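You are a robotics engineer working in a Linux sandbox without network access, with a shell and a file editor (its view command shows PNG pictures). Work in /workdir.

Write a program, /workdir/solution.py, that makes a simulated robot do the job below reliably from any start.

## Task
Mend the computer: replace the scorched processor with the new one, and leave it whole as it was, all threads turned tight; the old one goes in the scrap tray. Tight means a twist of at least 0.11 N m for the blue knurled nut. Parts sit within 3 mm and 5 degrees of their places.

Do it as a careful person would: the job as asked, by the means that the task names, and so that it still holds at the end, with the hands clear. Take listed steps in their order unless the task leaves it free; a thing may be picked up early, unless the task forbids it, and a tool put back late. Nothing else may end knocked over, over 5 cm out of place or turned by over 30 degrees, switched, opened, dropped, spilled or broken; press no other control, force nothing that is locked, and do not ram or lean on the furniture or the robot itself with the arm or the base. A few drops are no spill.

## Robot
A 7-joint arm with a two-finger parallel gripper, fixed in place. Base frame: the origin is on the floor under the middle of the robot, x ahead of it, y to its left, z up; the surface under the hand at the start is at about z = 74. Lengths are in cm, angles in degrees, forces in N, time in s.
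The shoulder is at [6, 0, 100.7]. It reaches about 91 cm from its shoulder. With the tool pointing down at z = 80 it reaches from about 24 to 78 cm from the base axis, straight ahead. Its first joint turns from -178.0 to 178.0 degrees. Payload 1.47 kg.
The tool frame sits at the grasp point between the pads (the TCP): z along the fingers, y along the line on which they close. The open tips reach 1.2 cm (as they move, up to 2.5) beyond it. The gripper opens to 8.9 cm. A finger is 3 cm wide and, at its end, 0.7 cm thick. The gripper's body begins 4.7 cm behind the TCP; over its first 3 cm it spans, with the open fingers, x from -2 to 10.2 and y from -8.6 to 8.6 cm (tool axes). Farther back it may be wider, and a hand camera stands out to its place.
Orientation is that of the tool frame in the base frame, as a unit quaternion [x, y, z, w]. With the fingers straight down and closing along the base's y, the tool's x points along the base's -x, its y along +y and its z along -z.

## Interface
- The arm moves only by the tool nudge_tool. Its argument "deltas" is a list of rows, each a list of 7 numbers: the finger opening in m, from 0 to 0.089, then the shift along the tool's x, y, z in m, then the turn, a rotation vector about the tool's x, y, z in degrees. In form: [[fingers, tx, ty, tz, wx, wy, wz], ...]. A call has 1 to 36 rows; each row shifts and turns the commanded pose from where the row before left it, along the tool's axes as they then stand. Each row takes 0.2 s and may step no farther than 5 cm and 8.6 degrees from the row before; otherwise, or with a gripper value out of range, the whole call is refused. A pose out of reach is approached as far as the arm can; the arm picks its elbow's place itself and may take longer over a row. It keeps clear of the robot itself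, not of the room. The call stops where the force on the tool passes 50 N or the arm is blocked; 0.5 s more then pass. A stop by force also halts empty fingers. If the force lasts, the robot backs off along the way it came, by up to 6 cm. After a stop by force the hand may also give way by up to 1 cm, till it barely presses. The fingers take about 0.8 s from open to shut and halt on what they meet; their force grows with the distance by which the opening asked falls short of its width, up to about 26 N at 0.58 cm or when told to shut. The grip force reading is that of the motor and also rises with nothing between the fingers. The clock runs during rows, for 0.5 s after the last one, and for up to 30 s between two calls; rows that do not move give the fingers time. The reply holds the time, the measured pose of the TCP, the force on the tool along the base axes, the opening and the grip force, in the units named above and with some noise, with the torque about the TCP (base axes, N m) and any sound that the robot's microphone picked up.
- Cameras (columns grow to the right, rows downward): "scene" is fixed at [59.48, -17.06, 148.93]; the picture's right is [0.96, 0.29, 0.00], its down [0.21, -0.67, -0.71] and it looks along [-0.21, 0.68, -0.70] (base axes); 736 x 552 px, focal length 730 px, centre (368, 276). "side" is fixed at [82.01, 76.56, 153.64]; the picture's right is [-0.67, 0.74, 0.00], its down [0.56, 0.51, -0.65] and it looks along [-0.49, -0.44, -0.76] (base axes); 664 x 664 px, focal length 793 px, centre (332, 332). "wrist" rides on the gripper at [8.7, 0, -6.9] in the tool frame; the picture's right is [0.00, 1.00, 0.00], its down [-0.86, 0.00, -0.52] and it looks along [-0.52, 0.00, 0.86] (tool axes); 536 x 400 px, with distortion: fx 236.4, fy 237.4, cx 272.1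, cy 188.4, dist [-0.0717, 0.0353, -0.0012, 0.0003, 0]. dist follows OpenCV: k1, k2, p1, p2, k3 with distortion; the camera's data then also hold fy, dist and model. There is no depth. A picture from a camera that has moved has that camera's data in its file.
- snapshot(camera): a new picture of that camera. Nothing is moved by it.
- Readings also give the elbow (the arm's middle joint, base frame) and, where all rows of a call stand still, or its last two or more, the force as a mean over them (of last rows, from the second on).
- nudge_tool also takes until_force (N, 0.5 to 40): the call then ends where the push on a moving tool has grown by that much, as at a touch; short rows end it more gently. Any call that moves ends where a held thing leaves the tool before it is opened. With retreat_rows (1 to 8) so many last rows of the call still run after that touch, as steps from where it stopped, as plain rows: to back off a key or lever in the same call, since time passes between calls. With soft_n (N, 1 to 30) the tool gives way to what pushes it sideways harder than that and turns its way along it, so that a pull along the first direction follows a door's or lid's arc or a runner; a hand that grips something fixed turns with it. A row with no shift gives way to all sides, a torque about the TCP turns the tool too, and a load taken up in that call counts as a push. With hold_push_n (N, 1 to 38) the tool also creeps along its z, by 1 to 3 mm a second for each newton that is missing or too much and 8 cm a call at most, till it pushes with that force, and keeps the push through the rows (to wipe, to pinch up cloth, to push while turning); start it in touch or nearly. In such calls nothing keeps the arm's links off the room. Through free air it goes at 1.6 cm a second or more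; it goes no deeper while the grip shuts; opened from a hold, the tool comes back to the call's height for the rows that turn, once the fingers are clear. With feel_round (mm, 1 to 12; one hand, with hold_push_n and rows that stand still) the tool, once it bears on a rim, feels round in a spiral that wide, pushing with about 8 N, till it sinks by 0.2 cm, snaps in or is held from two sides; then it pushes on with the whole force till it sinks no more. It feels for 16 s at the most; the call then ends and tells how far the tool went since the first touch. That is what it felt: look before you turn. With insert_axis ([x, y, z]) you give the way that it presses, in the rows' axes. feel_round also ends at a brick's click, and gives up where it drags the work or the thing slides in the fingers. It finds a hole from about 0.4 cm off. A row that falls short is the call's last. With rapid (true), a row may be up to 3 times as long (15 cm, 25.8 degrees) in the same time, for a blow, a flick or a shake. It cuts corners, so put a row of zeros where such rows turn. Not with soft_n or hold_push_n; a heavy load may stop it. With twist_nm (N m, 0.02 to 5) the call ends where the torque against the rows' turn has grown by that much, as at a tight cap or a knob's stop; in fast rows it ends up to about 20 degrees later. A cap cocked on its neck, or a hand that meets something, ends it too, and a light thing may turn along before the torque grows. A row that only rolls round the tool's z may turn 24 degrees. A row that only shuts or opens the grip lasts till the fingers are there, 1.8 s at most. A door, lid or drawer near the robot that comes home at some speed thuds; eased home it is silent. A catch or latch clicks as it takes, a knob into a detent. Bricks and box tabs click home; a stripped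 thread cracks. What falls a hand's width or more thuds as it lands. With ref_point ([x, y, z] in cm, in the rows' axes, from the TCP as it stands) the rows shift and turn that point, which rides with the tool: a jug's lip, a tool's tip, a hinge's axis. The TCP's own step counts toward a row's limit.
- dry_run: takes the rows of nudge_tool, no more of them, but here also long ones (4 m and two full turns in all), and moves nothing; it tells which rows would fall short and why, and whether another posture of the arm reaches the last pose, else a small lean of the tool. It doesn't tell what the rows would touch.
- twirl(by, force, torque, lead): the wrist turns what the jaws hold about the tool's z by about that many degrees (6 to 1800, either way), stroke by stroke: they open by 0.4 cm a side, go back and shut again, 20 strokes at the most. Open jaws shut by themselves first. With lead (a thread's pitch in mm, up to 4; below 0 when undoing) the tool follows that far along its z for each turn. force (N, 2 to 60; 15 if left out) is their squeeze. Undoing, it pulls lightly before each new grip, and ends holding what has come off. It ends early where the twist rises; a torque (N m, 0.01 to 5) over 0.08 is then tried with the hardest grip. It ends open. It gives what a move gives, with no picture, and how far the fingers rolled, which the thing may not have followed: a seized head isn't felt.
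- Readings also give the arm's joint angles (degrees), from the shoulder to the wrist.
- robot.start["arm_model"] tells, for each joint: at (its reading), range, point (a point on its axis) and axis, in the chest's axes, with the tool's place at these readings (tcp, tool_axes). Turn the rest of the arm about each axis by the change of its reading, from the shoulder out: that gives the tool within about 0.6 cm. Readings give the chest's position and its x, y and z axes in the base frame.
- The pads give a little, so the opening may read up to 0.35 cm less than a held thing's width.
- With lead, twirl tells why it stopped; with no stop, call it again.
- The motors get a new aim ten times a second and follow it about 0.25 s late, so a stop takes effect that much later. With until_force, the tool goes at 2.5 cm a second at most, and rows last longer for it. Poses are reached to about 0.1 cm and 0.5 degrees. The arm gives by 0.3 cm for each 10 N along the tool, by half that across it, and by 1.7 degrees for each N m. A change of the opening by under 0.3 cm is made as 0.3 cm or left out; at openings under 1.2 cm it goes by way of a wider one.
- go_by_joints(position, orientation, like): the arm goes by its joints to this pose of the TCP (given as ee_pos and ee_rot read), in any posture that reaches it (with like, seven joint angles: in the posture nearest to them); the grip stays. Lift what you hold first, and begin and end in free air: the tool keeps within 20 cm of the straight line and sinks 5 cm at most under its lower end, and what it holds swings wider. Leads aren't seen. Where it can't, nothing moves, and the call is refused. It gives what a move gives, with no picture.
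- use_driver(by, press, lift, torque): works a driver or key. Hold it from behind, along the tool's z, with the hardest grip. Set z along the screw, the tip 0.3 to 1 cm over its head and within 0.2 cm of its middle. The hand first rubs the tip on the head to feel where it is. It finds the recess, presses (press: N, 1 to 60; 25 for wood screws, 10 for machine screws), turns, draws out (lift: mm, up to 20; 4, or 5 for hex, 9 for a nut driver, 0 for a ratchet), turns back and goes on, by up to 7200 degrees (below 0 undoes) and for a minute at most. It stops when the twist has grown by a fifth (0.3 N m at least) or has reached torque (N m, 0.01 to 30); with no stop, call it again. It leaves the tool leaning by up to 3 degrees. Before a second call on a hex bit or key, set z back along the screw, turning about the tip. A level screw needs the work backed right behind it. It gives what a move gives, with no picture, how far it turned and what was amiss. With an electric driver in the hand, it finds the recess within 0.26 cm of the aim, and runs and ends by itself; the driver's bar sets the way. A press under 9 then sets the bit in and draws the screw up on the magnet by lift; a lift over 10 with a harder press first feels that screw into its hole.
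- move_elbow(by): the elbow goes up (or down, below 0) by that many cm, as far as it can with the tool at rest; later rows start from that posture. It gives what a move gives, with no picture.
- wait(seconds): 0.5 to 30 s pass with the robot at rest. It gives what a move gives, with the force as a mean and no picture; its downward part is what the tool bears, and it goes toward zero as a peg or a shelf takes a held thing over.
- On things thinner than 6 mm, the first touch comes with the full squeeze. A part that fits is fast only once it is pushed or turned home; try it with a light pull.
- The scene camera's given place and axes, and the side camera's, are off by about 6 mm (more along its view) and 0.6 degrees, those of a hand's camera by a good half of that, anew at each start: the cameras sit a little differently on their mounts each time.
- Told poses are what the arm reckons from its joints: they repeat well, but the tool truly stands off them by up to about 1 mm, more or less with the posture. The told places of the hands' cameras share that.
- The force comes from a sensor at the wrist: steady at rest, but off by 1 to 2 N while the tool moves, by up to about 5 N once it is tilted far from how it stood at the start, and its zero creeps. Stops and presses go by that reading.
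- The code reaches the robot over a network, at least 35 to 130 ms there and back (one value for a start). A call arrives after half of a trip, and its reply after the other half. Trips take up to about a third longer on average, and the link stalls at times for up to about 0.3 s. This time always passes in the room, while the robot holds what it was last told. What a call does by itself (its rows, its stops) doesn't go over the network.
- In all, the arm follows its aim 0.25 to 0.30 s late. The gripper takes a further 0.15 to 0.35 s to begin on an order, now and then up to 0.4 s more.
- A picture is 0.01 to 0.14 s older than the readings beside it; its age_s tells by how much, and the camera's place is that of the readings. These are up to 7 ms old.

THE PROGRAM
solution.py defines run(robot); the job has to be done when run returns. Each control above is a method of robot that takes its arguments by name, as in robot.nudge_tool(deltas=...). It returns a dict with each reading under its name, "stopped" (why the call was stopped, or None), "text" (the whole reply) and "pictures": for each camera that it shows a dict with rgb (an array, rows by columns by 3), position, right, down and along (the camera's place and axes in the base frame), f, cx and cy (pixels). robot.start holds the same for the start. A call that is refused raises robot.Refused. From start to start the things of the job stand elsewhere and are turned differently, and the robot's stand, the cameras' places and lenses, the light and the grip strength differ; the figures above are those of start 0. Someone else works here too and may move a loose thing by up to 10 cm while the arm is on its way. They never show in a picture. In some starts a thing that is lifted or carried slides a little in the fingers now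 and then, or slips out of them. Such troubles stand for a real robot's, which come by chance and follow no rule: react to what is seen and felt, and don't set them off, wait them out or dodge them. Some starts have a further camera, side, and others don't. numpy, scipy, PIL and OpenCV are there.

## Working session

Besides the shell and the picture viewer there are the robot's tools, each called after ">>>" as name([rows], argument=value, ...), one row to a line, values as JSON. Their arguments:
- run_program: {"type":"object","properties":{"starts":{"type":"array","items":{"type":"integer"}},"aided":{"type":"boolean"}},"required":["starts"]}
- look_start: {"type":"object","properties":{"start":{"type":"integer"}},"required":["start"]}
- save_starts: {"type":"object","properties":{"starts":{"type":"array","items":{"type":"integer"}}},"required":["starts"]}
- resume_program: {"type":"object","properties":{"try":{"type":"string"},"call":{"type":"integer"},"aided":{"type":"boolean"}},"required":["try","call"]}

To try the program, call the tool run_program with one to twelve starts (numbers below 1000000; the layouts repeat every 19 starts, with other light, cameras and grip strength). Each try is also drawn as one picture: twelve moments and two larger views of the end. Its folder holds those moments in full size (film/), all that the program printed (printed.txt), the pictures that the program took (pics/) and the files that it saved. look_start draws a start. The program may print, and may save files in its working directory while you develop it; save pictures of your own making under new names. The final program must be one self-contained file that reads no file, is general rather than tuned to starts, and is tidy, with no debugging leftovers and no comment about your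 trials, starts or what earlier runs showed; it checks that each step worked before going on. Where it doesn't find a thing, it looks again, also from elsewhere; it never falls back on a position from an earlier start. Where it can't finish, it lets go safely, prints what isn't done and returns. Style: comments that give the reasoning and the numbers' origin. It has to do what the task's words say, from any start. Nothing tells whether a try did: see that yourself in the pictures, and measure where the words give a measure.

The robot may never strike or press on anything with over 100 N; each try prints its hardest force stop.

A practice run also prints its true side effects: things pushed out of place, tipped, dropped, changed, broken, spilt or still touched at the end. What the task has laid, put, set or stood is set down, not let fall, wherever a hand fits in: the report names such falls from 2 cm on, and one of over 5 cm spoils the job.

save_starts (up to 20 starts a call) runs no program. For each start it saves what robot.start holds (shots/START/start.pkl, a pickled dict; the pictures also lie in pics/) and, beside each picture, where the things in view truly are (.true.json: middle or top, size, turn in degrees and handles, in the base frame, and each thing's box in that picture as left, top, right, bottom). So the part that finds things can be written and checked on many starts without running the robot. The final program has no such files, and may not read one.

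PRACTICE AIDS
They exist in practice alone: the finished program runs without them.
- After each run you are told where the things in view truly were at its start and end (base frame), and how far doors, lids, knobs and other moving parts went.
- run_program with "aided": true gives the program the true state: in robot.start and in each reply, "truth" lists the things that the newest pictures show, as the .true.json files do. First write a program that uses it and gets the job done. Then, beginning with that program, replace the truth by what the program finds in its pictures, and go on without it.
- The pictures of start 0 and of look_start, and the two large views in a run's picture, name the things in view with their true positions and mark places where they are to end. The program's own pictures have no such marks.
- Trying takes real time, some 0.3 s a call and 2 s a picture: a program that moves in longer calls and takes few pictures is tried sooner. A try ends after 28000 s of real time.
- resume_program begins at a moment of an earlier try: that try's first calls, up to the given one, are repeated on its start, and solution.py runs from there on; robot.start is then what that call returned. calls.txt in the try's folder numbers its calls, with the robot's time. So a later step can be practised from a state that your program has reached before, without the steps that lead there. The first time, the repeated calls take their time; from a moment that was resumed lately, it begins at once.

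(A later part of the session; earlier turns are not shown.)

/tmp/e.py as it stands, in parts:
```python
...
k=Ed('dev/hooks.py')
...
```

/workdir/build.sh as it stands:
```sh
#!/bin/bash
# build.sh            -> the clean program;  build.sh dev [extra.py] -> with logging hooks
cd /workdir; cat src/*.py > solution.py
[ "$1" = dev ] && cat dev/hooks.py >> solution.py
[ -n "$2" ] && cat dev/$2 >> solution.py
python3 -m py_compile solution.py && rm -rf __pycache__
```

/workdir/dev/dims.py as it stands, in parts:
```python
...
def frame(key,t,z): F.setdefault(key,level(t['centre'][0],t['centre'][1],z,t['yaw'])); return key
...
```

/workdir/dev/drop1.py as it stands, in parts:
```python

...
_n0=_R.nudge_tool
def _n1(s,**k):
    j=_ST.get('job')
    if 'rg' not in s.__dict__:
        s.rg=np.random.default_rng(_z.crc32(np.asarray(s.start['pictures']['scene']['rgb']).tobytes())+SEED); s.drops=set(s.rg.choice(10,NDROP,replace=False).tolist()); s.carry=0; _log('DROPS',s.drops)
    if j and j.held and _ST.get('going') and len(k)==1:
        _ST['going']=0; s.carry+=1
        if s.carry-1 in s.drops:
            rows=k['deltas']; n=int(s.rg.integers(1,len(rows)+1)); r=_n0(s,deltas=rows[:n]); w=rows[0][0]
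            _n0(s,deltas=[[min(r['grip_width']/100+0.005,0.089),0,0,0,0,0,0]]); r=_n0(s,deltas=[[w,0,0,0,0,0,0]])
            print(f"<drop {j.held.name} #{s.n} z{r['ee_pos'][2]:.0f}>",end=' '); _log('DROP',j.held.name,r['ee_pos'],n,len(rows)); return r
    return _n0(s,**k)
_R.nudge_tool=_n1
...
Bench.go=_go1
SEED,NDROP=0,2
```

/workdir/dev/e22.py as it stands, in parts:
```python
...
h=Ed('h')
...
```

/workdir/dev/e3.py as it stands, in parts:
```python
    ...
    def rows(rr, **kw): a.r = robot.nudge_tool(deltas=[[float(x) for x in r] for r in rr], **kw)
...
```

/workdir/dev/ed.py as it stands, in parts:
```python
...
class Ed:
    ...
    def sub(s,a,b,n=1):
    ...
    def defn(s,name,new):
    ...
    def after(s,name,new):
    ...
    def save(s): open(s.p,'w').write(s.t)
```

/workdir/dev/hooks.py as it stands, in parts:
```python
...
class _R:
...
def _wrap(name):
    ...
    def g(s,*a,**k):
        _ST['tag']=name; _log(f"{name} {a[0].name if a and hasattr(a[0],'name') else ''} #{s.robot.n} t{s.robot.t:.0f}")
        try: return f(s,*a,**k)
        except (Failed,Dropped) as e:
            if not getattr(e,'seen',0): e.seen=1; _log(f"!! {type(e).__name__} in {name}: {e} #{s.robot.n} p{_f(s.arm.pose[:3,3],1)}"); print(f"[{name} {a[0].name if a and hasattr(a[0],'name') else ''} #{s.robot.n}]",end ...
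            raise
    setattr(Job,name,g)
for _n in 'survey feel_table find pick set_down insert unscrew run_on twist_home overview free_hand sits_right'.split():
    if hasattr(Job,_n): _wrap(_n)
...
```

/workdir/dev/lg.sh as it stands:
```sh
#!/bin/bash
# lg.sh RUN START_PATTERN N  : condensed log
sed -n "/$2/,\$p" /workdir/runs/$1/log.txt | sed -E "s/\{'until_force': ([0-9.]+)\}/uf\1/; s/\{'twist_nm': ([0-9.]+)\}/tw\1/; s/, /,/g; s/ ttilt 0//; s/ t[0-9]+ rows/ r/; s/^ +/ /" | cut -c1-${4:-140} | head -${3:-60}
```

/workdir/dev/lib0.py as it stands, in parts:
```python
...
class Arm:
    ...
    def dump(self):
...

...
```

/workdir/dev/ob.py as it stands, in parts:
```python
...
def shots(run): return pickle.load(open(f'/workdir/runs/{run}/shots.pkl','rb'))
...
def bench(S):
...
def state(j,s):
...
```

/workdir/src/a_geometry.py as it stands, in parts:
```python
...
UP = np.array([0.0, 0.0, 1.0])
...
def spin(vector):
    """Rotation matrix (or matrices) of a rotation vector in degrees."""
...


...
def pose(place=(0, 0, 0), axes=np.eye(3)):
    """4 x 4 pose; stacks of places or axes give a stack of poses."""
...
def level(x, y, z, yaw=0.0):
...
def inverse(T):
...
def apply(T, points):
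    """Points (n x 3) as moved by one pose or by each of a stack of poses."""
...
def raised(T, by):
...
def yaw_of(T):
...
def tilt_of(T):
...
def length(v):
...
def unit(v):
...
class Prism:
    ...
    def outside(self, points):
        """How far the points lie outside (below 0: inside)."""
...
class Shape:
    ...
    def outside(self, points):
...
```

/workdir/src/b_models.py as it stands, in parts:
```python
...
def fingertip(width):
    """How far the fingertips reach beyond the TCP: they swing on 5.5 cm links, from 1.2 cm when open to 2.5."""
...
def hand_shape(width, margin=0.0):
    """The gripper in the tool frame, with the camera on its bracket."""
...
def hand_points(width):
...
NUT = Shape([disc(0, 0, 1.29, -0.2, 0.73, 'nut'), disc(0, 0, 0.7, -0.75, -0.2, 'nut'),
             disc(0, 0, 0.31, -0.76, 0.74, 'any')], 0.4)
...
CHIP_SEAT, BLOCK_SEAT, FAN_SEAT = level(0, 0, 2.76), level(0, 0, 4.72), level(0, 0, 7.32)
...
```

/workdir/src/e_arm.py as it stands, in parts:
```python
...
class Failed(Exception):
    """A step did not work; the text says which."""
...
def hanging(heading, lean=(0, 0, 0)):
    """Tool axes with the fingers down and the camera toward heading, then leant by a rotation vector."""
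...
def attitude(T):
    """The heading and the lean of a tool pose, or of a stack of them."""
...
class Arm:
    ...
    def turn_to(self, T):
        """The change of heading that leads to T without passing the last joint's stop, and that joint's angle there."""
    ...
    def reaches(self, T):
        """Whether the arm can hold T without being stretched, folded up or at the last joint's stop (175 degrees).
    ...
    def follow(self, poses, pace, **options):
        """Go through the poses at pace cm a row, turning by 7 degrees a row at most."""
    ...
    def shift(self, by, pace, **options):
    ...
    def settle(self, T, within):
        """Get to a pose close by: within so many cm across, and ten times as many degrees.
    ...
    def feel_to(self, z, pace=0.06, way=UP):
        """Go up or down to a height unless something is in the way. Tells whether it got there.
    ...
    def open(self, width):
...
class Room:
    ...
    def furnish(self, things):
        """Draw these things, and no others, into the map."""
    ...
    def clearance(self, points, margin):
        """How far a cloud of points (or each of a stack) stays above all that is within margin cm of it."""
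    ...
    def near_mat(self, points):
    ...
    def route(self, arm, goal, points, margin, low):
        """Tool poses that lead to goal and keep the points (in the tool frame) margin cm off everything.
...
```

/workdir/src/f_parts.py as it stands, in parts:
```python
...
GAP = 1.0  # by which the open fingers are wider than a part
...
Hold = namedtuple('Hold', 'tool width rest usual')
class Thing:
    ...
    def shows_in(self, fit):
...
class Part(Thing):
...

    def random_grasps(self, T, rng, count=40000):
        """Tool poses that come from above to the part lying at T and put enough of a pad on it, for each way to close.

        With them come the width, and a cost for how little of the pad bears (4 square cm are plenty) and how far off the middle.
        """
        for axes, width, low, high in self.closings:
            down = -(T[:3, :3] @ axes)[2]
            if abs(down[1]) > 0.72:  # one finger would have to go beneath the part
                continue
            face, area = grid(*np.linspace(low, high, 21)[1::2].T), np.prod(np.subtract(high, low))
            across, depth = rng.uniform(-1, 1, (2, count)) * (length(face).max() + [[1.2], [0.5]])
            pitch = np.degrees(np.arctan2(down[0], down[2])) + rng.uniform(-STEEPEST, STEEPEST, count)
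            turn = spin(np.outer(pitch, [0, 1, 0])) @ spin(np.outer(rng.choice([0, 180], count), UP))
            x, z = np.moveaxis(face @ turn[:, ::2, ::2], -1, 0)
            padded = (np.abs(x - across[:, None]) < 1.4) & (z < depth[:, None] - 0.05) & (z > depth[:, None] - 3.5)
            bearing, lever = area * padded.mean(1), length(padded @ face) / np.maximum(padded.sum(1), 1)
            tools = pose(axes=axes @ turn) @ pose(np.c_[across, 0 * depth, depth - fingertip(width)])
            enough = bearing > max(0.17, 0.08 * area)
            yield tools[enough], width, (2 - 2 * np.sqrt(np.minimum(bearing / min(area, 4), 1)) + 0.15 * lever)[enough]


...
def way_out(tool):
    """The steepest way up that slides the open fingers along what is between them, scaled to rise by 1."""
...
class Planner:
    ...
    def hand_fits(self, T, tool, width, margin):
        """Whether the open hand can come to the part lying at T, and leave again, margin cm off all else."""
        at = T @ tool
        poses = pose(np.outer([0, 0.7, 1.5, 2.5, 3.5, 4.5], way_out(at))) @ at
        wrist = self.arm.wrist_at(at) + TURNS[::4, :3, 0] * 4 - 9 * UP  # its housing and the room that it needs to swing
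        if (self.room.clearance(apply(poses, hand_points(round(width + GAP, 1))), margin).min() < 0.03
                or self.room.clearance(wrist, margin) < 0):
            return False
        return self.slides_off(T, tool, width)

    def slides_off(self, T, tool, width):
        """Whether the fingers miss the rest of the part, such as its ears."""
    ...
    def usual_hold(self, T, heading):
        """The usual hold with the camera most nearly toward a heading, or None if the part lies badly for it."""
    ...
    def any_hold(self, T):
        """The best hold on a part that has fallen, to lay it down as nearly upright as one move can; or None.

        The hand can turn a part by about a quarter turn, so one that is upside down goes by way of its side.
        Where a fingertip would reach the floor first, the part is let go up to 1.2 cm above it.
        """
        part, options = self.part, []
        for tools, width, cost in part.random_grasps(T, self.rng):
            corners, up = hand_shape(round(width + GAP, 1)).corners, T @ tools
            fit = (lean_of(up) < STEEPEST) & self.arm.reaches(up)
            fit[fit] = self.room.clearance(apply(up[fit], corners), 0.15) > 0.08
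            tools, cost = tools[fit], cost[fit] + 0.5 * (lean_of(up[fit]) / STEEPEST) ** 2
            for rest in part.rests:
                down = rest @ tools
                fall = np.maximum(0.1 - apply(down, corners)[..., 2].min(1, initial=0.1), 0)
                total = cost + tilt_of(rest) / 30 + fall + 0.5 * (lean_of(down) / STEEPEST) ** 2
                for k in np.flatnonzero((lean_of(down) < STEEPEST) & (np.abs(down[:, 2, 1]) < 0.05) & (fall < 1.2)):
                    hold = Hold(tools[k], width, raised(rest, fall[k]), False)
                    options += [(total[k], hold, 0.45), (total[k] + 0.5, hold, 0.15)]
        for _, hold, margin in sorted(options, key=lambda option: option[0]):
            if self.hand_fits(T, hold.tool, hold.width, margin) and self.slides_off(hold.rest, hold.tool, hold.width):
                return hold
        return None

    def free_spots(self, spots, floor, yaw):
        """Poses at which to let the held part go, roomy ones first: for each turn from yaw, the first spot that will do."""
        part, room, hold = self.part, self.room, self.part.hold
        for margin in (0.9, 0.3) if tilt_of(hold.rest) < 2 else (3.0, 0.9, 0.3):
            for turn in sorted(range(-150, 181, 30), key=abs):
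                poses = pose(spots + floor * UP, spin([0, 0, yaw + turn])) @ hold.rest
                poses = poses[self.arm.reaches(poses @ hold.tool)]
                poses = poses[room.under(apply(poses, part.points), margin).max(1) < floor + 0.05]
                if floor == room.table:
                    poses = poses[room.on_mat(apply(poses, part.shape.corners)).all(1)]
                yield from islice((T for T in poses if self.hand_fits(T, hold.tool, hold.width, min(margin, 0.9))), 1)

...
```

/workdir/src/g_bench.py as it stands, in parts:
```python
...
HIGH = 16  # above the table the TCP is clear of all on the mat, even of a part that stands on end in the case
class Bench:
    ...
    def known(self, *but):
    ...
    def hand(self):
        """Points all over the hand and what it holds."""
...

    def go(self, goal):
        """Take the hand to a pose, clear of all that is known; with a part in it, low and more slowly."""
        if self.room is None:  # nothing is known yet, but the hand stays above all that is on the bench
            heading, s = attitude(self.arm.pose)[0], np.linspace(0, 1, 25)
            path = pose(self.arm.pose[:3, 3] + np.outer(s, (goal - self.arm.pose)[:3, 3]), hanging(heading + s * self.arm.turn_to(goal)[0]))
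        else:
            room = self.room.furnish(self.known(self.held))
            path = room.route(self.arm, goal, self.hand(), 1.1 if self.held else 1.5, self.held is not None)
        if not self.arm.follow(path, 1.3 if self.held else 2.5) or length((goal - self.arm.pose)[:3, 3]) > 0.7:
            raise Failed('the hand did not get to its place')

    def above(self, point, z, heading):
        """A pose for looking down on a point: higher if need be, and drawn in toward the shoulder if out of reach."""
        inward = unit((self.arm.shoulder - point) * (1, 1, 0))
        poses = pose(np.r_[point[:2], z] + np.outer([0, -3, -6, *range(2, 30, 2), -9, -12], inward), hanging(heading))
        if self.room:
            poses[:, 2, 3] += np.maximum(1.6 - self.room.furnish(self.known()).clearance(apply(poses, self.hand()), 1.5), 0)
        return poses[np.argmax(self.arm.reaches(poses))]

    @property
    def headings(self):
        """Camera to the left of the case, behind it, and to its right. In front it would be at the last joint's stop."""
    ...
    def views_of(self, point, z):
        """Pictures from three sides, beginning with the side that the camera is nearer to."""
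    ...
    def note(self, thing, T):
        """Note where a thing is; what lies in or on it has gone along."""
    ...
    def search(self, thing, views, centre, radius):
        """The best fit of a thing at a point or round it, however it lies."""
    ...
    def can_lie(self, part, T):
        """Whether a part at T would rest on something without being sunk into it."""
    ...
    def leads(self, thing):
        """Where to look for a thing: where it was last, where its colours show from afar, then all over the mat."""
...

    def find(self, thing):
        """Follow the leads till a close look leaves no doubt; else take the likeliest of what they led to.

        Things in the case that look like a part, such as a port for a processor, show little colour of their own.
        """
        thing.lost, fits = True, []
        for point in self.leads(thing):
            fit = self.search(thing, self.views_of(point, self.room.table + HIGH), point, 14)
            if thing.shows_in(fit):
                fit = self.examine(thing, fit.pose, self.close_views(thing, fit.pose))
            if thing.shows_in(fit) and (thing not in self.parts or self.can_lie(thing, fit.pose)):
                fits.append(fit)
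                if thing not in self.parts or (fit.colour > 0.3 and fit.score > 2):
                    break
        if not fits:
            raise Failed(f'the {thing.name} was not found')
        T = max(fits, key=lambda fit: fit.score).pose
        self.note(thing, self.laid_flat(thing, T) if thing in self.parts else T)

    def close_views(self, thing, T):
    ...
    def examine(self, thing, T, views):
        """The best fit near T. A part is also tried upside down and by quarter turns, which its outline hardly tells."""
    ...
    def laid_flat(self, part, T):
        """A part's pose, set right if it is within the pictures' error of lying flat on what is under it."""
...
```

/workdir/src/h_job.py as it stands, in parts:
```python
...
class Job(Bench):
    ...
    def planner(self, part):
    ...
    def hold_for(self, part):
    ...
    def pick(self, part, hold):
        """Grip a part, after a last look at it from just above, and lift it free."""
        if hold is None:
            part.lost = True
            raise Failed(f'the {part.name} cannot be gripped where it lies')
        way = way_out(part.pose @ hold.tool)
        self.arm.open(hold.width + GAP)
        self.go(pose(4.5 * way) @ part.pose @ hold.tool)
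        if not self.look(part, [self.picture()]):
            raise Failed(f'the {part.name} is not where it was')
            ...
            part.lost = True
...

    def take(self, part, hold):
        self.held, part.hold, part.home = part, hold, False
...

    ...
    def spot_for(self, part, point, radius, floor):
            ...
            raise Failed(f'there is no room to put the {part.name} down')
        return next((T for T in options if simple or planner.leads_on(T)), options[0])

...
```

```bash
cd /workdir && python3 -c "import mujoco; print(mujoco.__version__)"; cat dev/t9.py | head -40; for s in 3 2 6; do dev/lg.sh 022_start$s "^DROP " 3000 200 | grep -E "exam" | head -4 | cut -c1-200; done
```

```text
3.10.0
import sys,pickle,glob,time,numpy as np
for f in sorted(glob.glob('/workdir/src/[a-f]_*.py')): exec(compile(open(f).read(),f,'exec'))
sys.path.insert(0,'/workdir/dev')
np.set_printoptions(suppress=True,linewidth=200,precision=2)
st=pickle.load(open('/workdir/shots/0/start.pkl','rb'))
class R: start=st
arm=Arm(R)
S=pickle.load(open('/workdir/runs/017_start0/shots.pkl','rb'))
def mk(s): return View(s['pic'],s['camera'],*((pose(s['p'],s['R']),s['w']) if s['cam']=='wrist' else ()))
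K=S[7]['known']; C=K[0]
room=Room(C,[mk(s) for s in S[:5]],[(CASE,C),(TRAY,K[1]),(CARRIER,K[2])])
rng=np.random.default_rng(0)
def show(h,T):
    if h is None: return 'None'
    return f"w{h.width} rest tilt {tilt_of(h.rest):.0f} z {h.rest[2,3]:.2f} lean up {lean_of(T@h.tool):.0f} down {lean_of(h.rest@h.tool):.0f} tip {apply(h.tool,[(0,0,fingertip(h.width))])[0]}"
if __name__=='__main__':
  for part in (Nut(0),fan(),block(),chip('c',CHIP)):
    P=Planner(arm,room,part,rng)
    for r in part.rests[[0,1,3]]:
      for yaw in (0,90):
        T=C@level(0,-16,0,yaw)@r; t=time.time(); h=P.any_hold(T)
        print(part.name,'tilt %.0f yaw %d'%(tilt_of(T),yaw),show(h,T),'%.1fs'%(time.time()-t))
 exam[31] fan c0.43 o0.40 s0.62 scores [1.66,1.66,1.23,1.23,1.2,1.2,1.18,1.18] moved [0.01,-0.02,-0.05] [-0.9,0.2,0.2] z 78.04 tilt 92 err [0.04,0.06,-0.06] yaw -179.6 ttilt 90
 exam[38] fan c0.43 o0.42 s0.59 scores [1.65,1.65,1.26,1.26,1.21,1.21,1.2,1.2] moved [-0.02,0.07,-0.05] [-0.3,-2.2,179.9] z 78.08 tilt 92 err [0.05,0.04,-0.02] yaw -179.9 ttilt 90
 exam[44] fan c0.44 o0.41 s0.59 scores [1.64,1.64,1.22,1.22,1.21,1.21,1.18,1.18] moved [0.01,-0.01,-0.07] [0.0,2.0,-179.3] z 78.05 tilt 91 err [0.04,0.05,-0.05] yaw -179.8 ttilt 90
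 exam[51] fan c-0.05 o0.36 s0.41 scores [0.91,0.91,0.91,0.91,0.86,0.86,0.65,0.65] moved [-0.47,0.52,0.91] [-124.9,126.6,8.8] z 78.96 tilt 71 err [1.83,-1.18,0.86] yaw -54.1 ttilt 90
 exam[26] blue nut c0.41 o0.56 s0.84 scores [2.09,2.09,2.09,2.09,1.73,1.73,1.73,1.73] moved [-0.01,-0.01,0.03] [-0.8,0.5,4.1] z 75.28 tilt 89 err [-0.01,0.04,-0.02] yaw 179.0 ttilt 90
 exam[48] new processor c0.60 o0.69 s0.80 scores [2.44,2.14,2.12,2.1,-0.03,-0.03,-0.03,-0.03] moved [-0.02,-0.01,0.04] [-0.9,0.3,0.1] z 76.80 tilt 1 err [0.03,0.07,0.0] yaw 0.2
 exam[55] cooling block c0.70 o0.67 s0.80 scores [2.5,2.5,1.72,1.72,1.05,1.05,0.73,0.73] moved [0.0,0.06,0.04] [-0.2,0.1,0.1] z 78.76 tilt 0 err [0.0,-0.01,0.06] yaw 0.3
 exam[62] fan c0.69 o0.49 s0.73 scores [2.16,2.16,1.4,1.4,1.06,1.06,1.06,1.06] moved [-0.01,0.01,-0.01] [0.1,-0.0,0.3] z 81.31 tilt 0 err [0.07,-0.02,0.01] yaw 0.4
 exam[26] blue nut c0.53 o0.48 s0.68 scores [1.93,1.93,1.93,1.93,1.34,1.34,1.34,1.34] moved [0.07,0.04,-0.01] [-2.0,-1.0,91.3] z 76.72 tilt 59 err [-0.1,0.02,-0.08] yaw 0.9 ttilt 58
 exam[33] blue nut c0.50 o0.48 s0.64 scores [1.86,1.86,1.86,1.86,1.53,1.53,1.53,1.53] moved [0.04,0.01,0.02] [-1.4,-0.7,90.8] z 76.76 tilt 59 err [-0.08,0.01,-0.04] yaw 4.6 ttilt 58
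 exam[39] blue nut c0.48 o0.48 s0.72 scores [1.92,1.92,1.92,1.92,1.31,1.31,1.31,1.31] moved [-0.28,-0.24,-0.12] [10.2,-0.5,-89.5] z 76.77 tilt 59 err [-0.09,0.01,-0.03] yaw -137.5 ttilt 58
 exam[46] blue nut c0.53 o0.49 s0.67 scores [1.95,1.95,1.95,1.95,1.55,1.55,1.55,1.55] moved [0.0,0.04,0.01] [0.4,0.6,-90.8] z 76.77 tilt 59 err [-0.09,0.0,-0.03] yaw 156.2 ttilt 58
```

```bash
cd /workdir/dev && cat > fall.py <<'E'
# my own drop bench: plausible resting poses of a part that falls somewhere along its route
from ob import *
import mujoco
def setup(run):
    S=shots(run); j=bench(S); k=next(s for s in S if all(v is not None for v in s['known'].values())); state(j,k)
    for t in j.things: t.lost=False
    return j,{i:t.pose.copy() for i,t in enumerate(j.things)}
def stage(j,K,n):
    for i,t in enumerate(j.things): t.pose=K[i].copy(); t.lost=False
    P=j.parts
    for p in P[:min(n,4)]: p.pose=j.frame@level(*p.spot,p.body[2])
    if n>4: j.old.pose=raised(j.tray.pose,0.68)
    p=P[n]; goal=j.frame@p.seat if n==5 else level(*j.tray.pose[:2,3],j.room.table+.68,yaw_of(j.frame)) if n==4 else j.frame@level(*p.spot,p.body[2])
    return p,goal
def put(j,T): j.arm.roll=j.arm.turn_to(T)[1]; j.arm.pose=T
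def model(j,part):
    A=[];G=[]
    def geoms(shape,T,extra=''):
        s=''
        for p in shape.prisms:
            if p.z1-p.z0<0.05 or (shape is NUT and p.radius<0.9): continue
            A.append(f'<mesh name="m{len(A)}" vertex="{" ".join("%.5f"%x for x in apply(T,np.vstack([p.low,p.high])).ravel()/100)}"/>'); s+=f'<geom type="mesh" mesh="m{len(A)-1}" {extra}/>'
        return s
    st=''.join(geoms(sh,T) for sh,T in j.known(part)); b=geoms(part.shape,np.eye(4),'density="1500"')
    return mujoco.MjModel.from_xml_string(f'<mujoco><option timestep="0.0005" cone="elliptic"><flag multiccd="enable"/></option><default><geom friction="0.6 0.005 0.0002" condim="6" solref="0.004 0.8"/></default><asset>{"".join(A)}</asset><worldbody><geom type="plane" size="3 3 1" pos="0 0 {j.room.table/100}"/>{st}<body><freejoint/>{b}</body></worldbody></mujoco>')
if __name__=='__main__':
  rng=np.random.default_rng(1); out=[]
  for run in sys.argv[2:]:
    j,K=setup(run)
    for n in range(6):
        p,goal=stage(j,K,n); h=j.planner(p).usual_hold(p.pose,j.headings[0]); p.hold=h; j.held=p; j.arm.width=h.width
        room=j.room.furnish(j.known(p)); rise=0.4-room.clearance(apply(p.pose,p.points),0.15)
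        put(j,raised(p.pose@h.tool,rise)); path=np.array([j.arm.pose,*room.route(j.arm,raised(goal@h.tool,1.3),j.hand(),1.1,True)]); j.held=None
        d=np.r_[0,np.cumsum(length(np.diff(path[:,:3,3],axis=0))+1e-6)]; m=model(j,p)
        for _ in range(14):
            x=rng.uniform(0,d[-1]); k=min(np.searchsorted(d,x),len(d)-1); T=path[k]@inverse(h.tool); T[:3,3]+=(path[k-1]-path[k])[:3,3]*(d[k]-x)/(d[k]-d[k-1])
            T=T@pose((0,0,-0.4),spin([0,rng.normal()*5,0])); D=mujoco.MjData(m); D.qpos[:3]=T[:3,3]/100; D.qpos[3:]=np.roll(Rotation.from_matrix(T[:3,:3]).as_quat(),1)
            D.qvel[:3]=unit((path[k]-path[k-1])[:3,3])*0.04; D.qvel[3:]=rng.normal(size=3)*(1,3,.5)
            mujoco.mj_step(m,D,5000); out.append((run,n,pose(D.qpos[:3]*100,Rotation.from_quat(np.roll(D.qpos[3:],-1)).as_matrix())))
  pickle.dump(out,open(sys.argv[1],'wb')); print(len(out))
E
time (python3 fall.py fa.pkl 022_start1 022_start3 020_start15 & python3 fall.py fb.pkl 022_start2 022_start9 020_start4; wait)
cat > cover.py <<'E'
from fall import *
F=pickle.load(open(sys.argv[1],'rb')); last=None; n_ok=np.zeros((6,2),int); bad=[]
for i,(run,n,T) in enumerate(F):
    if run!=last: j,K=setup(run); last=run
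    p,_=stage(j,K,n); put(j,j.above(T[:3,3],90,j.headings[1])); j.note(p,j.laid_flat(p,T)); h=j.hold_for(p); n_ok[n]+=(h is None,1); L=inverse(j.frame)@p.pose
    if h is None: bad.append(i); print(i,run[4:],p.name[:5],np.round(L[:3,3],1),'tilt %.0f yaw %.0f'%(tilt_of(L),yaw_of(L)))
print(n_ok.T); pickle.dump(bad,open(sys.argv[1]+'.bad','wb'))
E
time (python3 cover.py fa.pkl > /tmp/a.txt & python3 cover.py fb.pkl > /tmp/b.txt; wait); cat /tmp/a.txt /tmp/b.txt
```

```text
252
252
6 start1 blue  [-6.4 -3.2  1.8] tilt 0 yaw -0
40 start1 fan [ -6.7 -13.6   0.9] tilt 0 yaw -1
68 start1 scorc [8.5 6.7 3.9] tilt 64 yaw -8
110 start3 blue  [ 5.6 -4.2  1.8] tilt 0 yaw -0
122 start3 fan [ -5.9 -13.7   0.9] tilt 0 yaw -1
160 start3 new p [-6.9 -6.8  2.2] tilt 0 yaw 105
174 start15 blue  [-5.1 -2.7  1.8] tilt 0 yaw -0
179 start15 blue  [-5.4 -2.6  1.8] tilt 0 yaw -0
185 start15 blue  [ 5.2 -3.9  2.3] tilt 180 yaw 90
196 start15 fan [ -6.2 -13.7   0.9] tilt 0 yaw 2
231 start15 scorc [18.9  2.9  0.4] tilt 0 yaw 4
[[ 3  2  3  0  2  1]
 [42 42 42 42 42 42]]
68 start2 scorc [ 4.6 -3.8  1.8] tilt 180 yaw -178
99 start9 blue  [ 6.9 -3.8  1.8] tilt 0 yaw -0
110 start9 blue  [ 5.6 -4.2  1.8] tilt 0 yaw -0
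122 start9 fan [ -5.9 -13.6   0.9] tilt 0 yaw -1
174 start4 blue  [-5.1 -2.7  1.8] tilt 0 yaw -0
179 start4 blue  [-5.4 -2.6  1.8] tilt 0 yaw -0
196 start4 fan [ -6.4 -13.9   0.9] tilt 0 yaw 2
231 start4 scorc [21.   2.8  0.4] tilt 0 yaw 4
[[ 2  2  2  0  2  0]
 [42 42 42 42 42 42]]
real	0m19.282s
user	0m36.305s
sys	0m1.361s

real	4m45.286s
user	8m54.188s
sys	0m19.063s
```

```bash
cd /workdir/dev && cat > t16.py <<'E'
import pickle,glob,numpy as np
# jumps of things between pictures while nothing was held/dropped
for f in sorted(glob.glob('/workdir/runs/01[6-9]*/shots.pkl')+glob.glob('/workdir/runs/02[02-9]*/shots.pkl')):
    S=pickle.load(open(f,'rb')); last={}; C=S[-1]['known'][0]
    if C is None: continue
    for i,s in enumerate(S):
        for t in s['truth'] or []:
            n=t['name']
            if 'centre' not in t or 'nut' in n: continue
            c=np.array(t['centre'])
            if n in last:
                d=c-last[n][0]
                if np.linalg.norm(d[:2])>1.5 and abs(d[2])<0.15 and last[n][3]!='pick' and s['tag']!='set_down' and last[n][3] not in('set_down',):
                    L=lambda p:np.round((np.linalg.inv(C)@np.r_[p,1])[:2],1).tolist()
                    print(f.split('/')[-2],last[n][2],i,last[n][3],s['tag'],n[:14],L(last[n][0]),'->',L(c),'yaw',last[n][1],t['yaw'])
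            last[n]=(c,t['yaw'],i,s['tag'] if s.get('held') is None else 'pick')
E
python3 t16.py
```

```text
017_start7 30 31 insert pick finned cooling [9.6, -15.3] -> [12.6, -21.2] yaw -45.0 -45.0
018_start0 14 14 overview overview spacer tube [-52.8, 8.9] -> [-66.4, 20.7] yaw -45.0 -45.0
018_start0 14 15 overview overview spacer tube [-66.4, 20.7] -> [-52.8, 8.9] yaw -45.0 -45.0
018_start0 51 51 overview overview spacer tube [-52.8, 8.9] -> [-66.4, 20.7] yaw -45.0 -45.0
018_start0 51 52 overview overview spacer tube [-66.4, 20.7] -> [-52.8, 8.9] yaw -45.0 -45.0
018_start0 57 57 overview overview spacer tube [-52.8, 8.9] -> [-66.4, 20.7] yaw -45.0 -45.0
018_start0 82 83 overview overview spacer tube [-66.4, 20.7] -> [-52.8, 8.9] yaw -45.0 -45.0
018_start0 83 83 overview overview spacer tube [-52.8, 8.9] -> [-66.4, 20.7] yaw -45.0 -45.0
018_start0 83 84 overview overview spacer tube [-66.4, 20.7] -> [-52.8, 8.9] yaw -45.0 -45.0
018_start0 84 84 overview overview spacer tube [-52.8, 8.9] -> [-66.4, 20.7] yaw -45.0 -45.0
018_start0 84 85 overview overview spacer tube [-66.4, 20.7] -> [-52.8, 8.9] yaw -45.0 -45.0
018_start0 85 85 overview overview spacer tube [-52.8, 8.9] -> [-66.4, 20.7] yaw -45.0 -45.0
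018_start0 85 86 overview overview spacer tube [-66.4, 20.7] -> [-52.8, 8.9] yaw -45.0 -45.0
018_start0 86 86 overview overview spacer tube [-52.8, 8.9] -> [-66.4, 20.7] yaw -45.0 -45.0
018_start0 87 88 overview overview spacer tube [-66.4, 20.7] -> [-52.8, 8.9] yaw -45.0 -45.0
018_start0 88 88 overview overview spacer tube [-52.8, 8.9] -> [-66.4, 20.7] yaw -45.0 -45.0
018_start0 88 101 overview overview spacer tube [-66.4, 20.7] -> [-52.8, 8.9] yaw -45.0 -45.0
018_start0 151 151 overview overview spacer tube [-52.8, 8.9] -> [-66.4, 20.7] yaw -45.0 -45.0
018_start0 151 152 overview overview spacer tube [-66.4, 20.7] -> [-52.8, 8.9] yaw -45.0 -45.0
018_start0 152 152 overview overview spacer tube [-52.8, 8.9] -> [-66.4, 20.7] yaw -45.0 -45.0
018_start0 152 153 overview overview spacer tube [-66.4, 20.7] -> [-52.8, 8.9] yaw -45.0 -45.0
018_start0 153 153 overview overview spacer tube [-52.8, 8.9] -> [-66.4, 20.7] yaw -45.0 -45.0
018_start0 153 154 overview overview spacer tube [-66.4, 20.7] -> [-52.8, 8.9] yaw -45.0 -45.0
018_start0 154 154 overview overview spacer tube [-52.8, 8.9] -> [-66.4, 20.7] yaw -45.0 -45.0
018_start0 154 155 overview overview spacer tube [-66.4, 20.7] -> [-52.8, 8.9] yaw -45.0 -45.0
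018_start0 155 155 overview overview spacer tube [-52.8, 8.9] -> [-66.4, 20.7] yaw -45.0 -45.0
018_start0 155 156 overview overview spacer tube [-66.4, 20.7] -> [-52.8, 8.9] yaw -45.0 -45.0
018_start0 156 156 overview overview spacer tube [-52.8, 8.9] -> [-66.4, 20.7] yaw -45.0 -45.0
018_start0 156 157 overview overview spacer tube [-66.4, 20.7] -> [-52.8, 8.9] yaw -45.0 -45.0
018_start0 157 157 overview overview spacer tube [-52.8, 8.9] -> [-66.4, 20.7] yaw -45.0 -45.0
018_start10 20 20 overview overview spacer tube [-52.8, 8.8] -> [-66.3, 20.5] yaw -45.0 -45.0
018_start10 20 25 overview overview spacer tube [-66.3, 20.5] -> [-52.8, 8.8] yaw -45.0 -45.0
018_start10 26 26 overview overview spacer tube [-52.8, 8.8] -> [-66.3, 20.5] yaw -45.0 -45.0
018_start10 26 39 overview overview spacer tube [-66.3, 20.5] -> [-52.8, 8.8] yaw -45.0 -45.0
018_start13 10 10 find find spacer tube [-52.8, 8.9] -> [-66.4, 20.6] yaw -45.0 -45.0
018_start13 10 11 find find spacer tube [-66.4, 20.6] -> [-52.8, 8.9] yaw -45.0 -45.0
018_start13 11 11 find find spacer tube [-52.8, 8.9] -> [-66.4, 20.6] yaw -45.0 -45.0
018_start13 11 12 find find spacer tube [-66.4, 20.6] -> [-52.8, 8.9] yaw -45.0 -45.0
018_start13 12 12 find find spacer tube [-52.8, 8.9] -> [-66.4, 20.6] yaw -45.0 -45.0
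018_start13 12 17 find overview spacer tube [-66.4, 20.6] -> [-52.8, 8.9] yaw -45.0 -45.0
018_start7 57 57 overview overview spacer tube [-52.8, 8.9] -> [-66.4, 20.7] yaw -45.0 -45.0
018_start7 57 58 overview overview spacer tube [-66.4, 20.7] -> [-52.8, 8.9] yaw -45.0 -45.0
018_start7 195 195 overview overview spacer tube [-52.8, 8.9] -> [-66.4, 20.7] yaw -45.0 -45.0
018_start7 195 196 overview overview spacer tube [-66.4, 20.7] -> [-52.8, 8.9] yaw -45.0 -45.0
020_start18 51 52 sits_right pick processor fan [-9.7, -15.1] -> [-15.9, -14.7] yaw -45.0 -44.0
020_start4 10 10 find find spacer tube [-52.8, 8.9] -> [-66.3, 20.6] yaw -45.0 -45.0
020_start4 10 11 find find spacer tube [-66.3, 20.6] -> [-52.8, 8.9] yaw -45.0 -45.0
020_start4 11 11 find find spacer tube [-52.8, 8.9] -> [-66.3, 20.6] yaw -45.0 -45.0
020_start4 11 12 find find spacer tube [-66.3, 20.6] -> [-52.8, 8.9] yaw -45.0 -45.0
020_start4 12 12 find find spacer tube [-52.8, 8.9] -> [-66.3, 20.6] yaw -45.0 -45.0
020_start4 12 38 find pick spacer tube [-66.3, 20.6] -> [-52.8, 8.9] yaw -45.0 -45.0
022_start5 71 72 sits_right pick processor fan [-10.5, -15.4] -> [-20.2, -14.2] yaw -90.0 -89.0
```

```bash
cd /workdir/dev && cat > e23.py <<'E'
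from ed import Ed
g=Ed('g')
g.defn('go','''    def go(self, goal):
        """Take the hand to a pose, clear of all that is known.

        A part may slide down in the fingers, so with one the move ends at a touch (6 N do not yet shift the case)
        and is then tried higher up.
        """
        if self.room is None:  # nothing is known yet, but the hand stays above all that is on the bench
            s = np.linspace(0, 1, 25)
            axes = hanging(attitude(self.arm.pose)[0] + s * self.arm.turn_to(goal)[0])
            self.arm.follow(pose(self.arm.pose[:3, 3] + np.outer(s, (goal - self.arm.pose)[:3, 3]), axes), 2.5)
        elif self.held:
            room = self.room.furnish(self.known(self.held))
            for margin in (1.1, 2.2, 3.3):
                if self.arm.follow(room.route(self.arm, goal, self.hand(), margin, low=True), 1.3, until_force=6):
                    break
        else:
            self.arm.follow(self.room.furnish(self.known()).route(self.arm, goal, self.hand(), 1.5, low=False), 2.5)
        if length((goal - self.arm.pose)[:3, 3]) > 0.7:
            raise Failed('the hand did not get to its place')
''')
g.defn('find','''    def find(self, thing):
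        """Follow the leads till a close look leaves no doubt; else take the likeliest of what they led to."""
        thing.lost, fits, tried = True, [], []
        for point in self.leads(thing):
            if any(length((point - other)[:2]) < 3 for other in tried):
                continue
            tried.append(point)
            fit = self.search(thing, self.views_of(point, self.room.table + HIGH), point, 14)
            if thing.shows_in(fit):
                fit = self.examine(thing, fit.pose, self.close_views(thing, fit.pose))
            if thing.shows_in(fit) and (thing not in self.parts or self.can_lie(thing, fit.pose)):
                fits.append(fit)
                if thing not in self.parts or thing.is_surely(fit):
                    break
        if not fits:
            raise Failed(f'the {thing.name} was not found')
        T = max(fits, key=lambda fit: fit.score).pose
        self.note(thing, self.laid_flat(thing, T) if thing in self.parts else T)
''')
g.save()
f=Ed('f')
f.after('random_grasps','')
f.sub('''    def random_grasps(self''','''    def is_surely(self, fit):
        """Whether a fit is better than any look-alike's. A processor has good ones: the ports and the block's top."""
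        return fit.colour > 0.25 and fit.score > (2.0 if self.seat is CHIP_SEAT else 1.55)

    def random_grasps(self''')
f.sub('''        if (self.room.clearance(apply(poses, hand_points(round(width + GAP, 1))), margin).min() < 0.03
                or self.room.clearance(wrist, margin) < 0):
            return False
        return self.slides_off(T, tool, width)
''','''        return (self.room.clearance(apply(poses, hand_points(round(width + GAP, 1))), margin).min() > 0.03
                and self.room.clearance(wrist, margin) > 0)
''')
f.sub('''                    hold = Hold(tools[k], width, raised(rest, fall[k]), False)''','''                    hold = Hold(tools[k], width, rest, False)''')
f.sub('''            if self.hand_fits(T, hold.tool, hold.width, margin) and self.slides_off(hold.rest, hold.tool, hold.width):
                return hold''','''            if self.hand_fits(T, hold.tool, hold.width, margin) and all(self.slides_off(at, hold) for at in (T, hold.rest)):
                return hold''')
f.defn('slides_off','''    def slides_off(self, T, hold):
        """Whether the fingers miss the rest of the part lying at T, such as its ears."""
        at = T @ hold.tool
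        poses = pose(np.outer([0, 1, 2, 3, 4.5], way_out(at))) @ at
        points = apply(inverse(poses) @ T, self.part.points)
        return (hand_shape(round(hold.width + GAP, 1)).outside(points).min() > 0.15
                and hand_shape(round(hold.width + 0.5, 1)).outside(points[0]).min() > 0.15)
''')
f.sub('''        part, room, hold = self.part, self.room, self.part.hold
''','''        part, room, hold = self.part, self.room, self.part.hold
        tips = apply(hold.rest @ hold.tool, hand_shape(round(hold.width + GAP, 1)).corners)[:, 2].min()
''')
f.sub("poses = pose(spots + floor * UP, spin([0, 0, yaw + turn])) @ hold.rest","poses = pose(spots + (floor + max(0.05 - tips, 0)) * UP, spin([0, 0, yaw + turn])) @ hold.rest")
f.after('leads_on','''
    def shove(self, T):
        """A push that brings a part from where it is hemmed in to the most open place, or None.

        Gives the shut hand's pose before the push, and the push.
        """
        room, options = self.room, []
        points, hand = apply(T, self.part.points), hand_points(0)
        sunk = min(room.clearance(points, 0), 0) - 0.05
        for heading in range(0, 360, 15):
            axes = hanging(heading)
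            across, along = ((points - T[:3, 3]) @ axes)[:, :2].T
            start = pose(T[:3, 3] + (along[np.abs(across) < 1.7].min() - 1.0) * axes[:, 1], axes)
            for far in (2, 4, 6, 9):
                way = pose(np.outer(np.linspace(0, far, 4 * far), axes[:, 1]))
                tool = raised(start, 0.12 - room.clearance(apply(way @ start, hand), 0.15).min())
                bites = points[np.abs(across) < 1.5, 2].max() - tool[2, 3] + fingertip(0)
                if (bites > 0.2 and self.arm.reaches(way @ tool).all() and room.near_mat(apply(way[-1], points)).all()
                        and room.clearance(apply(way, points), 0).min() > sunk):
                    space = sum(room.clearance(apply(way[-1], points), margin) > sunk for margin in (0.6, 1.2, 2.1, 3.0))
                    options.append((space - 0.1 * far + self.rng.random(), tool, far * axes[:, 1]))
        return max(options, key=lambda option: option[0])[1:] if options else None
''')
f.save()
h=Ed('h')
h.sub('''            part.lost = True
            raise Failed(f'the {part.name} cannot be gripped where it lies')
''','''            self.shove(part)
            raise Failed(f'the {part.name} could not be gripped where it lay')
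''')
h.sub('''    def take(self, part, hold):''','''    def shove(self, part):
        """Push a part into the open with the shut fingertips, too lightly to shift the case. It has then to be found anew."""
        plan = self.planner(part).shove(part.pose)
        if plan:
            tool, push = plan
            self.arm.open(0)
            self.go(raised(tool, 2))
            self.arm.settle(raised(tool, 2), 0.05)
            if self.arm.feel_to(tool[2, 3], 0.15):
                self.arm.shift(push, 0.3, until_force=5)
                self.arm.shift(-0.3 * unit(push), 0.3)
        part.lost = True

    def take(self, part, hold):''')
h.save()
E
PYTHONPATH=. python3 e23.py && sed -i 's/(shape is NUT and p.radius<0.9)/(shape is NUT and p is NUT.prisms[2])/' fall.py && sed -i 's/goal=j.frame@p.seat if n==5/p.spot=(p.spot[0]*1.3,-15.2) if n in(2,3) else p.spot; goal=j.frame@p.seat if n==5/; s/for p in P\[:min(n,4)\]: p.pose=j.frame@level(\*p.spot,p.body\[2\])/for p,s in zip(P[:min(n,4)],((-2.5,-18),(2.5,-18),(-9.7,-15.2),(9.7,-15.2))): p.pose=j.frame@level(*s,p.body[2])/' fall.py && sed -i 's/p.spot=(p.spot\[0\]\*1.3,-15.2)/p.spot=(np.sign(p.spot[0])*9.7,-15.2)/' fall.py && cat > cover.py <<'E'
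from fall import *
F=pickle.load(open(sys.argv[1],'rb')); last=None; n_ok=np.zeros((6,2),int); bad=[]
only=pickle.load(open(sys.argv[1]+'.bad','rb')) if len(sys.argv)>2 else None
for i,(run,n,T) in enumerate(F):
    if only is not None and i not in only: continue
    if run!=last: j,K=setup(run); last=run
    p,_=stage(j,K,n); put(j,j.above(T[:3,3],90,j.headings[1])); j.note(p,j.laid_flat(p,T)); L=inverse(j.frame)@p.pose
    if L[1,3]<-22: print(i,'far',p.name,L[:3,3]); continue
    if n==4 and j.scrapped: continue
    h=j.hold_for(p); n_ok[n]+=(h is None,1)
    if h is None:
        bad.append(i); t=time.time(); s=j.planner(p).shove(p.pose); t=time.time()-t; r=''
        if s: p.pose=pose(s[1]*(1-.3/length(s[1])))@p.pose; p.pose=raised(p.pose,-j.planner(p).room.clearance(apply(p.pose,p.points),0)); r=f'push {s[1]@j.frame[:3,:3]} then {j.hold_for(p) is not None}'
        print(i,run[4:],p.name[:5],np.round(L[:3,3],1),'tilt %.0f yaw %.0f'%(tilt_of(L),yaw_of(L)),r,'%.1fs'%t)
print(n_ok.T)
if only is None: pickle.dump(bad,open(sys.argv[1]+'.bad','wb'))
E
sed -i 's/rng=np.random.default_rng(1)/rng=np.random.default_rng(ord(sys.argv[1][1]))/' fall.py
time (python3 fall.py fa.pkl 022_start1 022_start3 020_start15 && python3 cover.py fa.pkl > /tmp/a.txt & python3 fall.py fb.pkl 022_start2 022_start9 020_start4 && python3 cover.py fb.pkl > /tmp/b.txt; wait); cat /tmp/a.txt /tmp/b.txt
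```

```text
252
252
24 start1 blue  [ 4.5 -2.   2.3] tilt 180 yaw 90  0.2s
29 start1 fan [ -6.8 -13.5   0.9] tilt 0 yaw -5 push [-9.    0.02  0.  ] then True 0.3s
38 start1 fan [ -6.7 -13.5   0.9] tilt 0 yaw 2 push [-9.    0.02  0.  ] then True 0.3s
70 start1 new p [-3.7  4.8  3.2] tilt 43 yaw 52 push [-1.   -1.73  0.  ] then True 0.2s
71 start1 new p [-5.7  3.4  2. ] tilt 171 yaw -103  0.1s
74 start1 new p [-5.5  2.3  1.9] tilt 180 yaw -82  0.1s
89 start3 blue  [-5.7 -1.9  2.3] tilt 180 yaw 90  0.2s
176 start15 blue  [-8.4 -5.9  2.3] tilt 180 yaw 90 push [ 0. -2.  0.] then True 0.2s
[[ 2  1  2  0  0  3]
 [42 42 42 42 33 42]]
1 start2 blue  [-4.5 -2.4  2.9] tilt 90 yaw -149  0.3s
2 start2 blue  [-5.5 -2.   2.9] tilt 90 yaw 177  0.2s
13 start2 blue  [-4.7 -2.3  2.3] tilt 180 yaw 90  0.2s
25 start2 blue  [ 6.4 -5.5  2.9] tilt 90 yaw 115 push [0. 2. 0.] then False 0.2s
60 start2 scorc [ 6.1 -4.8  0.3] tilt 0 yaw 1  0.2s
100 start9 blue  [ 5.5 -3.6  2.3] tilt 180 yaw 90  0.2s
170 start4 blue  [-4.2 -2.2  2.3] tilt 180 yaw 90  0.2s
206 start4 fan [-1.9 -6.3  3.1] tilt 14 yaw -3  0.3s
224 start4 scorc [ 5.8 -5.5  2.3] tilt 13 yaw 4  0.2s
235 start4 scorc [ 5.6 -5.7  2.4] tilt 13 yaw 3 push [0. 2. 0.] then False 0.2s
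[[ 4  2  1  0  3  0]
 [42 42 42 42 36 42]]
real	6m20.722s
user	11m22.489s
sys	0m23.376s
```

```bash
cd /workdir && python3 - <<'E'
t=open('dev/drop1.py').read()
t=t.replace("and len(k)==1:","and k.get('until_force')==6:").replace("r=_n0(s,deltas=rows[:n]); w=rows[0][0]","r=_n0(s,deltas=rows[:n],until_force=6); w=rows[0][0]; w0=r['grip_width']")
t=t.replace("n,len(rows)); return r","n,len(rows))\n            return _n0(s,deltas=rows[n:],until_force=6) if r['grip_width']>w0-0.35 and rows[n:] else r").replace("SEED,NDROP=0,2","SEED,NDROP=1,3")
open('dev/drop1.py','w').write(t)
t=open('dev/hooks.py').read()
t=t.replace("free_hand sits_right","free_hand sits_right shove").replace("print(f\"[{name} {a[0].name if a and hasattr(a[0],'name') else ''} #{s.robot.n}]\",end=' ')","print(f\"#{s.robot.n}\",end=' ')")
open('dev/hooks.py','w').write(t)
E
./build.sh dev drop1.py && cd /tmp/h && python3 - <<'E'
import pickle,types
exec(open('/workdir/solution.py').read())
st=pickle.load(open('/workdir/shots/0/start.pkl','rb'))
class Rb:
    start=st; Refused=KeyError
    def nudge_tool(s,**k): return dict(st,text='',stopped=None)
r=_R(Rb()); _ST['job']=types.SimpleNamespace(held=types.SimpleNamespace(name='x'))
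for i in range(10): _ST['going']=1; r.nudge_tool(deltas=[[0.02,0,0,0,0,0,0]]*5,until_force=6)
E
```

```text
<drop x #5 z109> <drop x #10 z109> <drop x #14 z109> 
```

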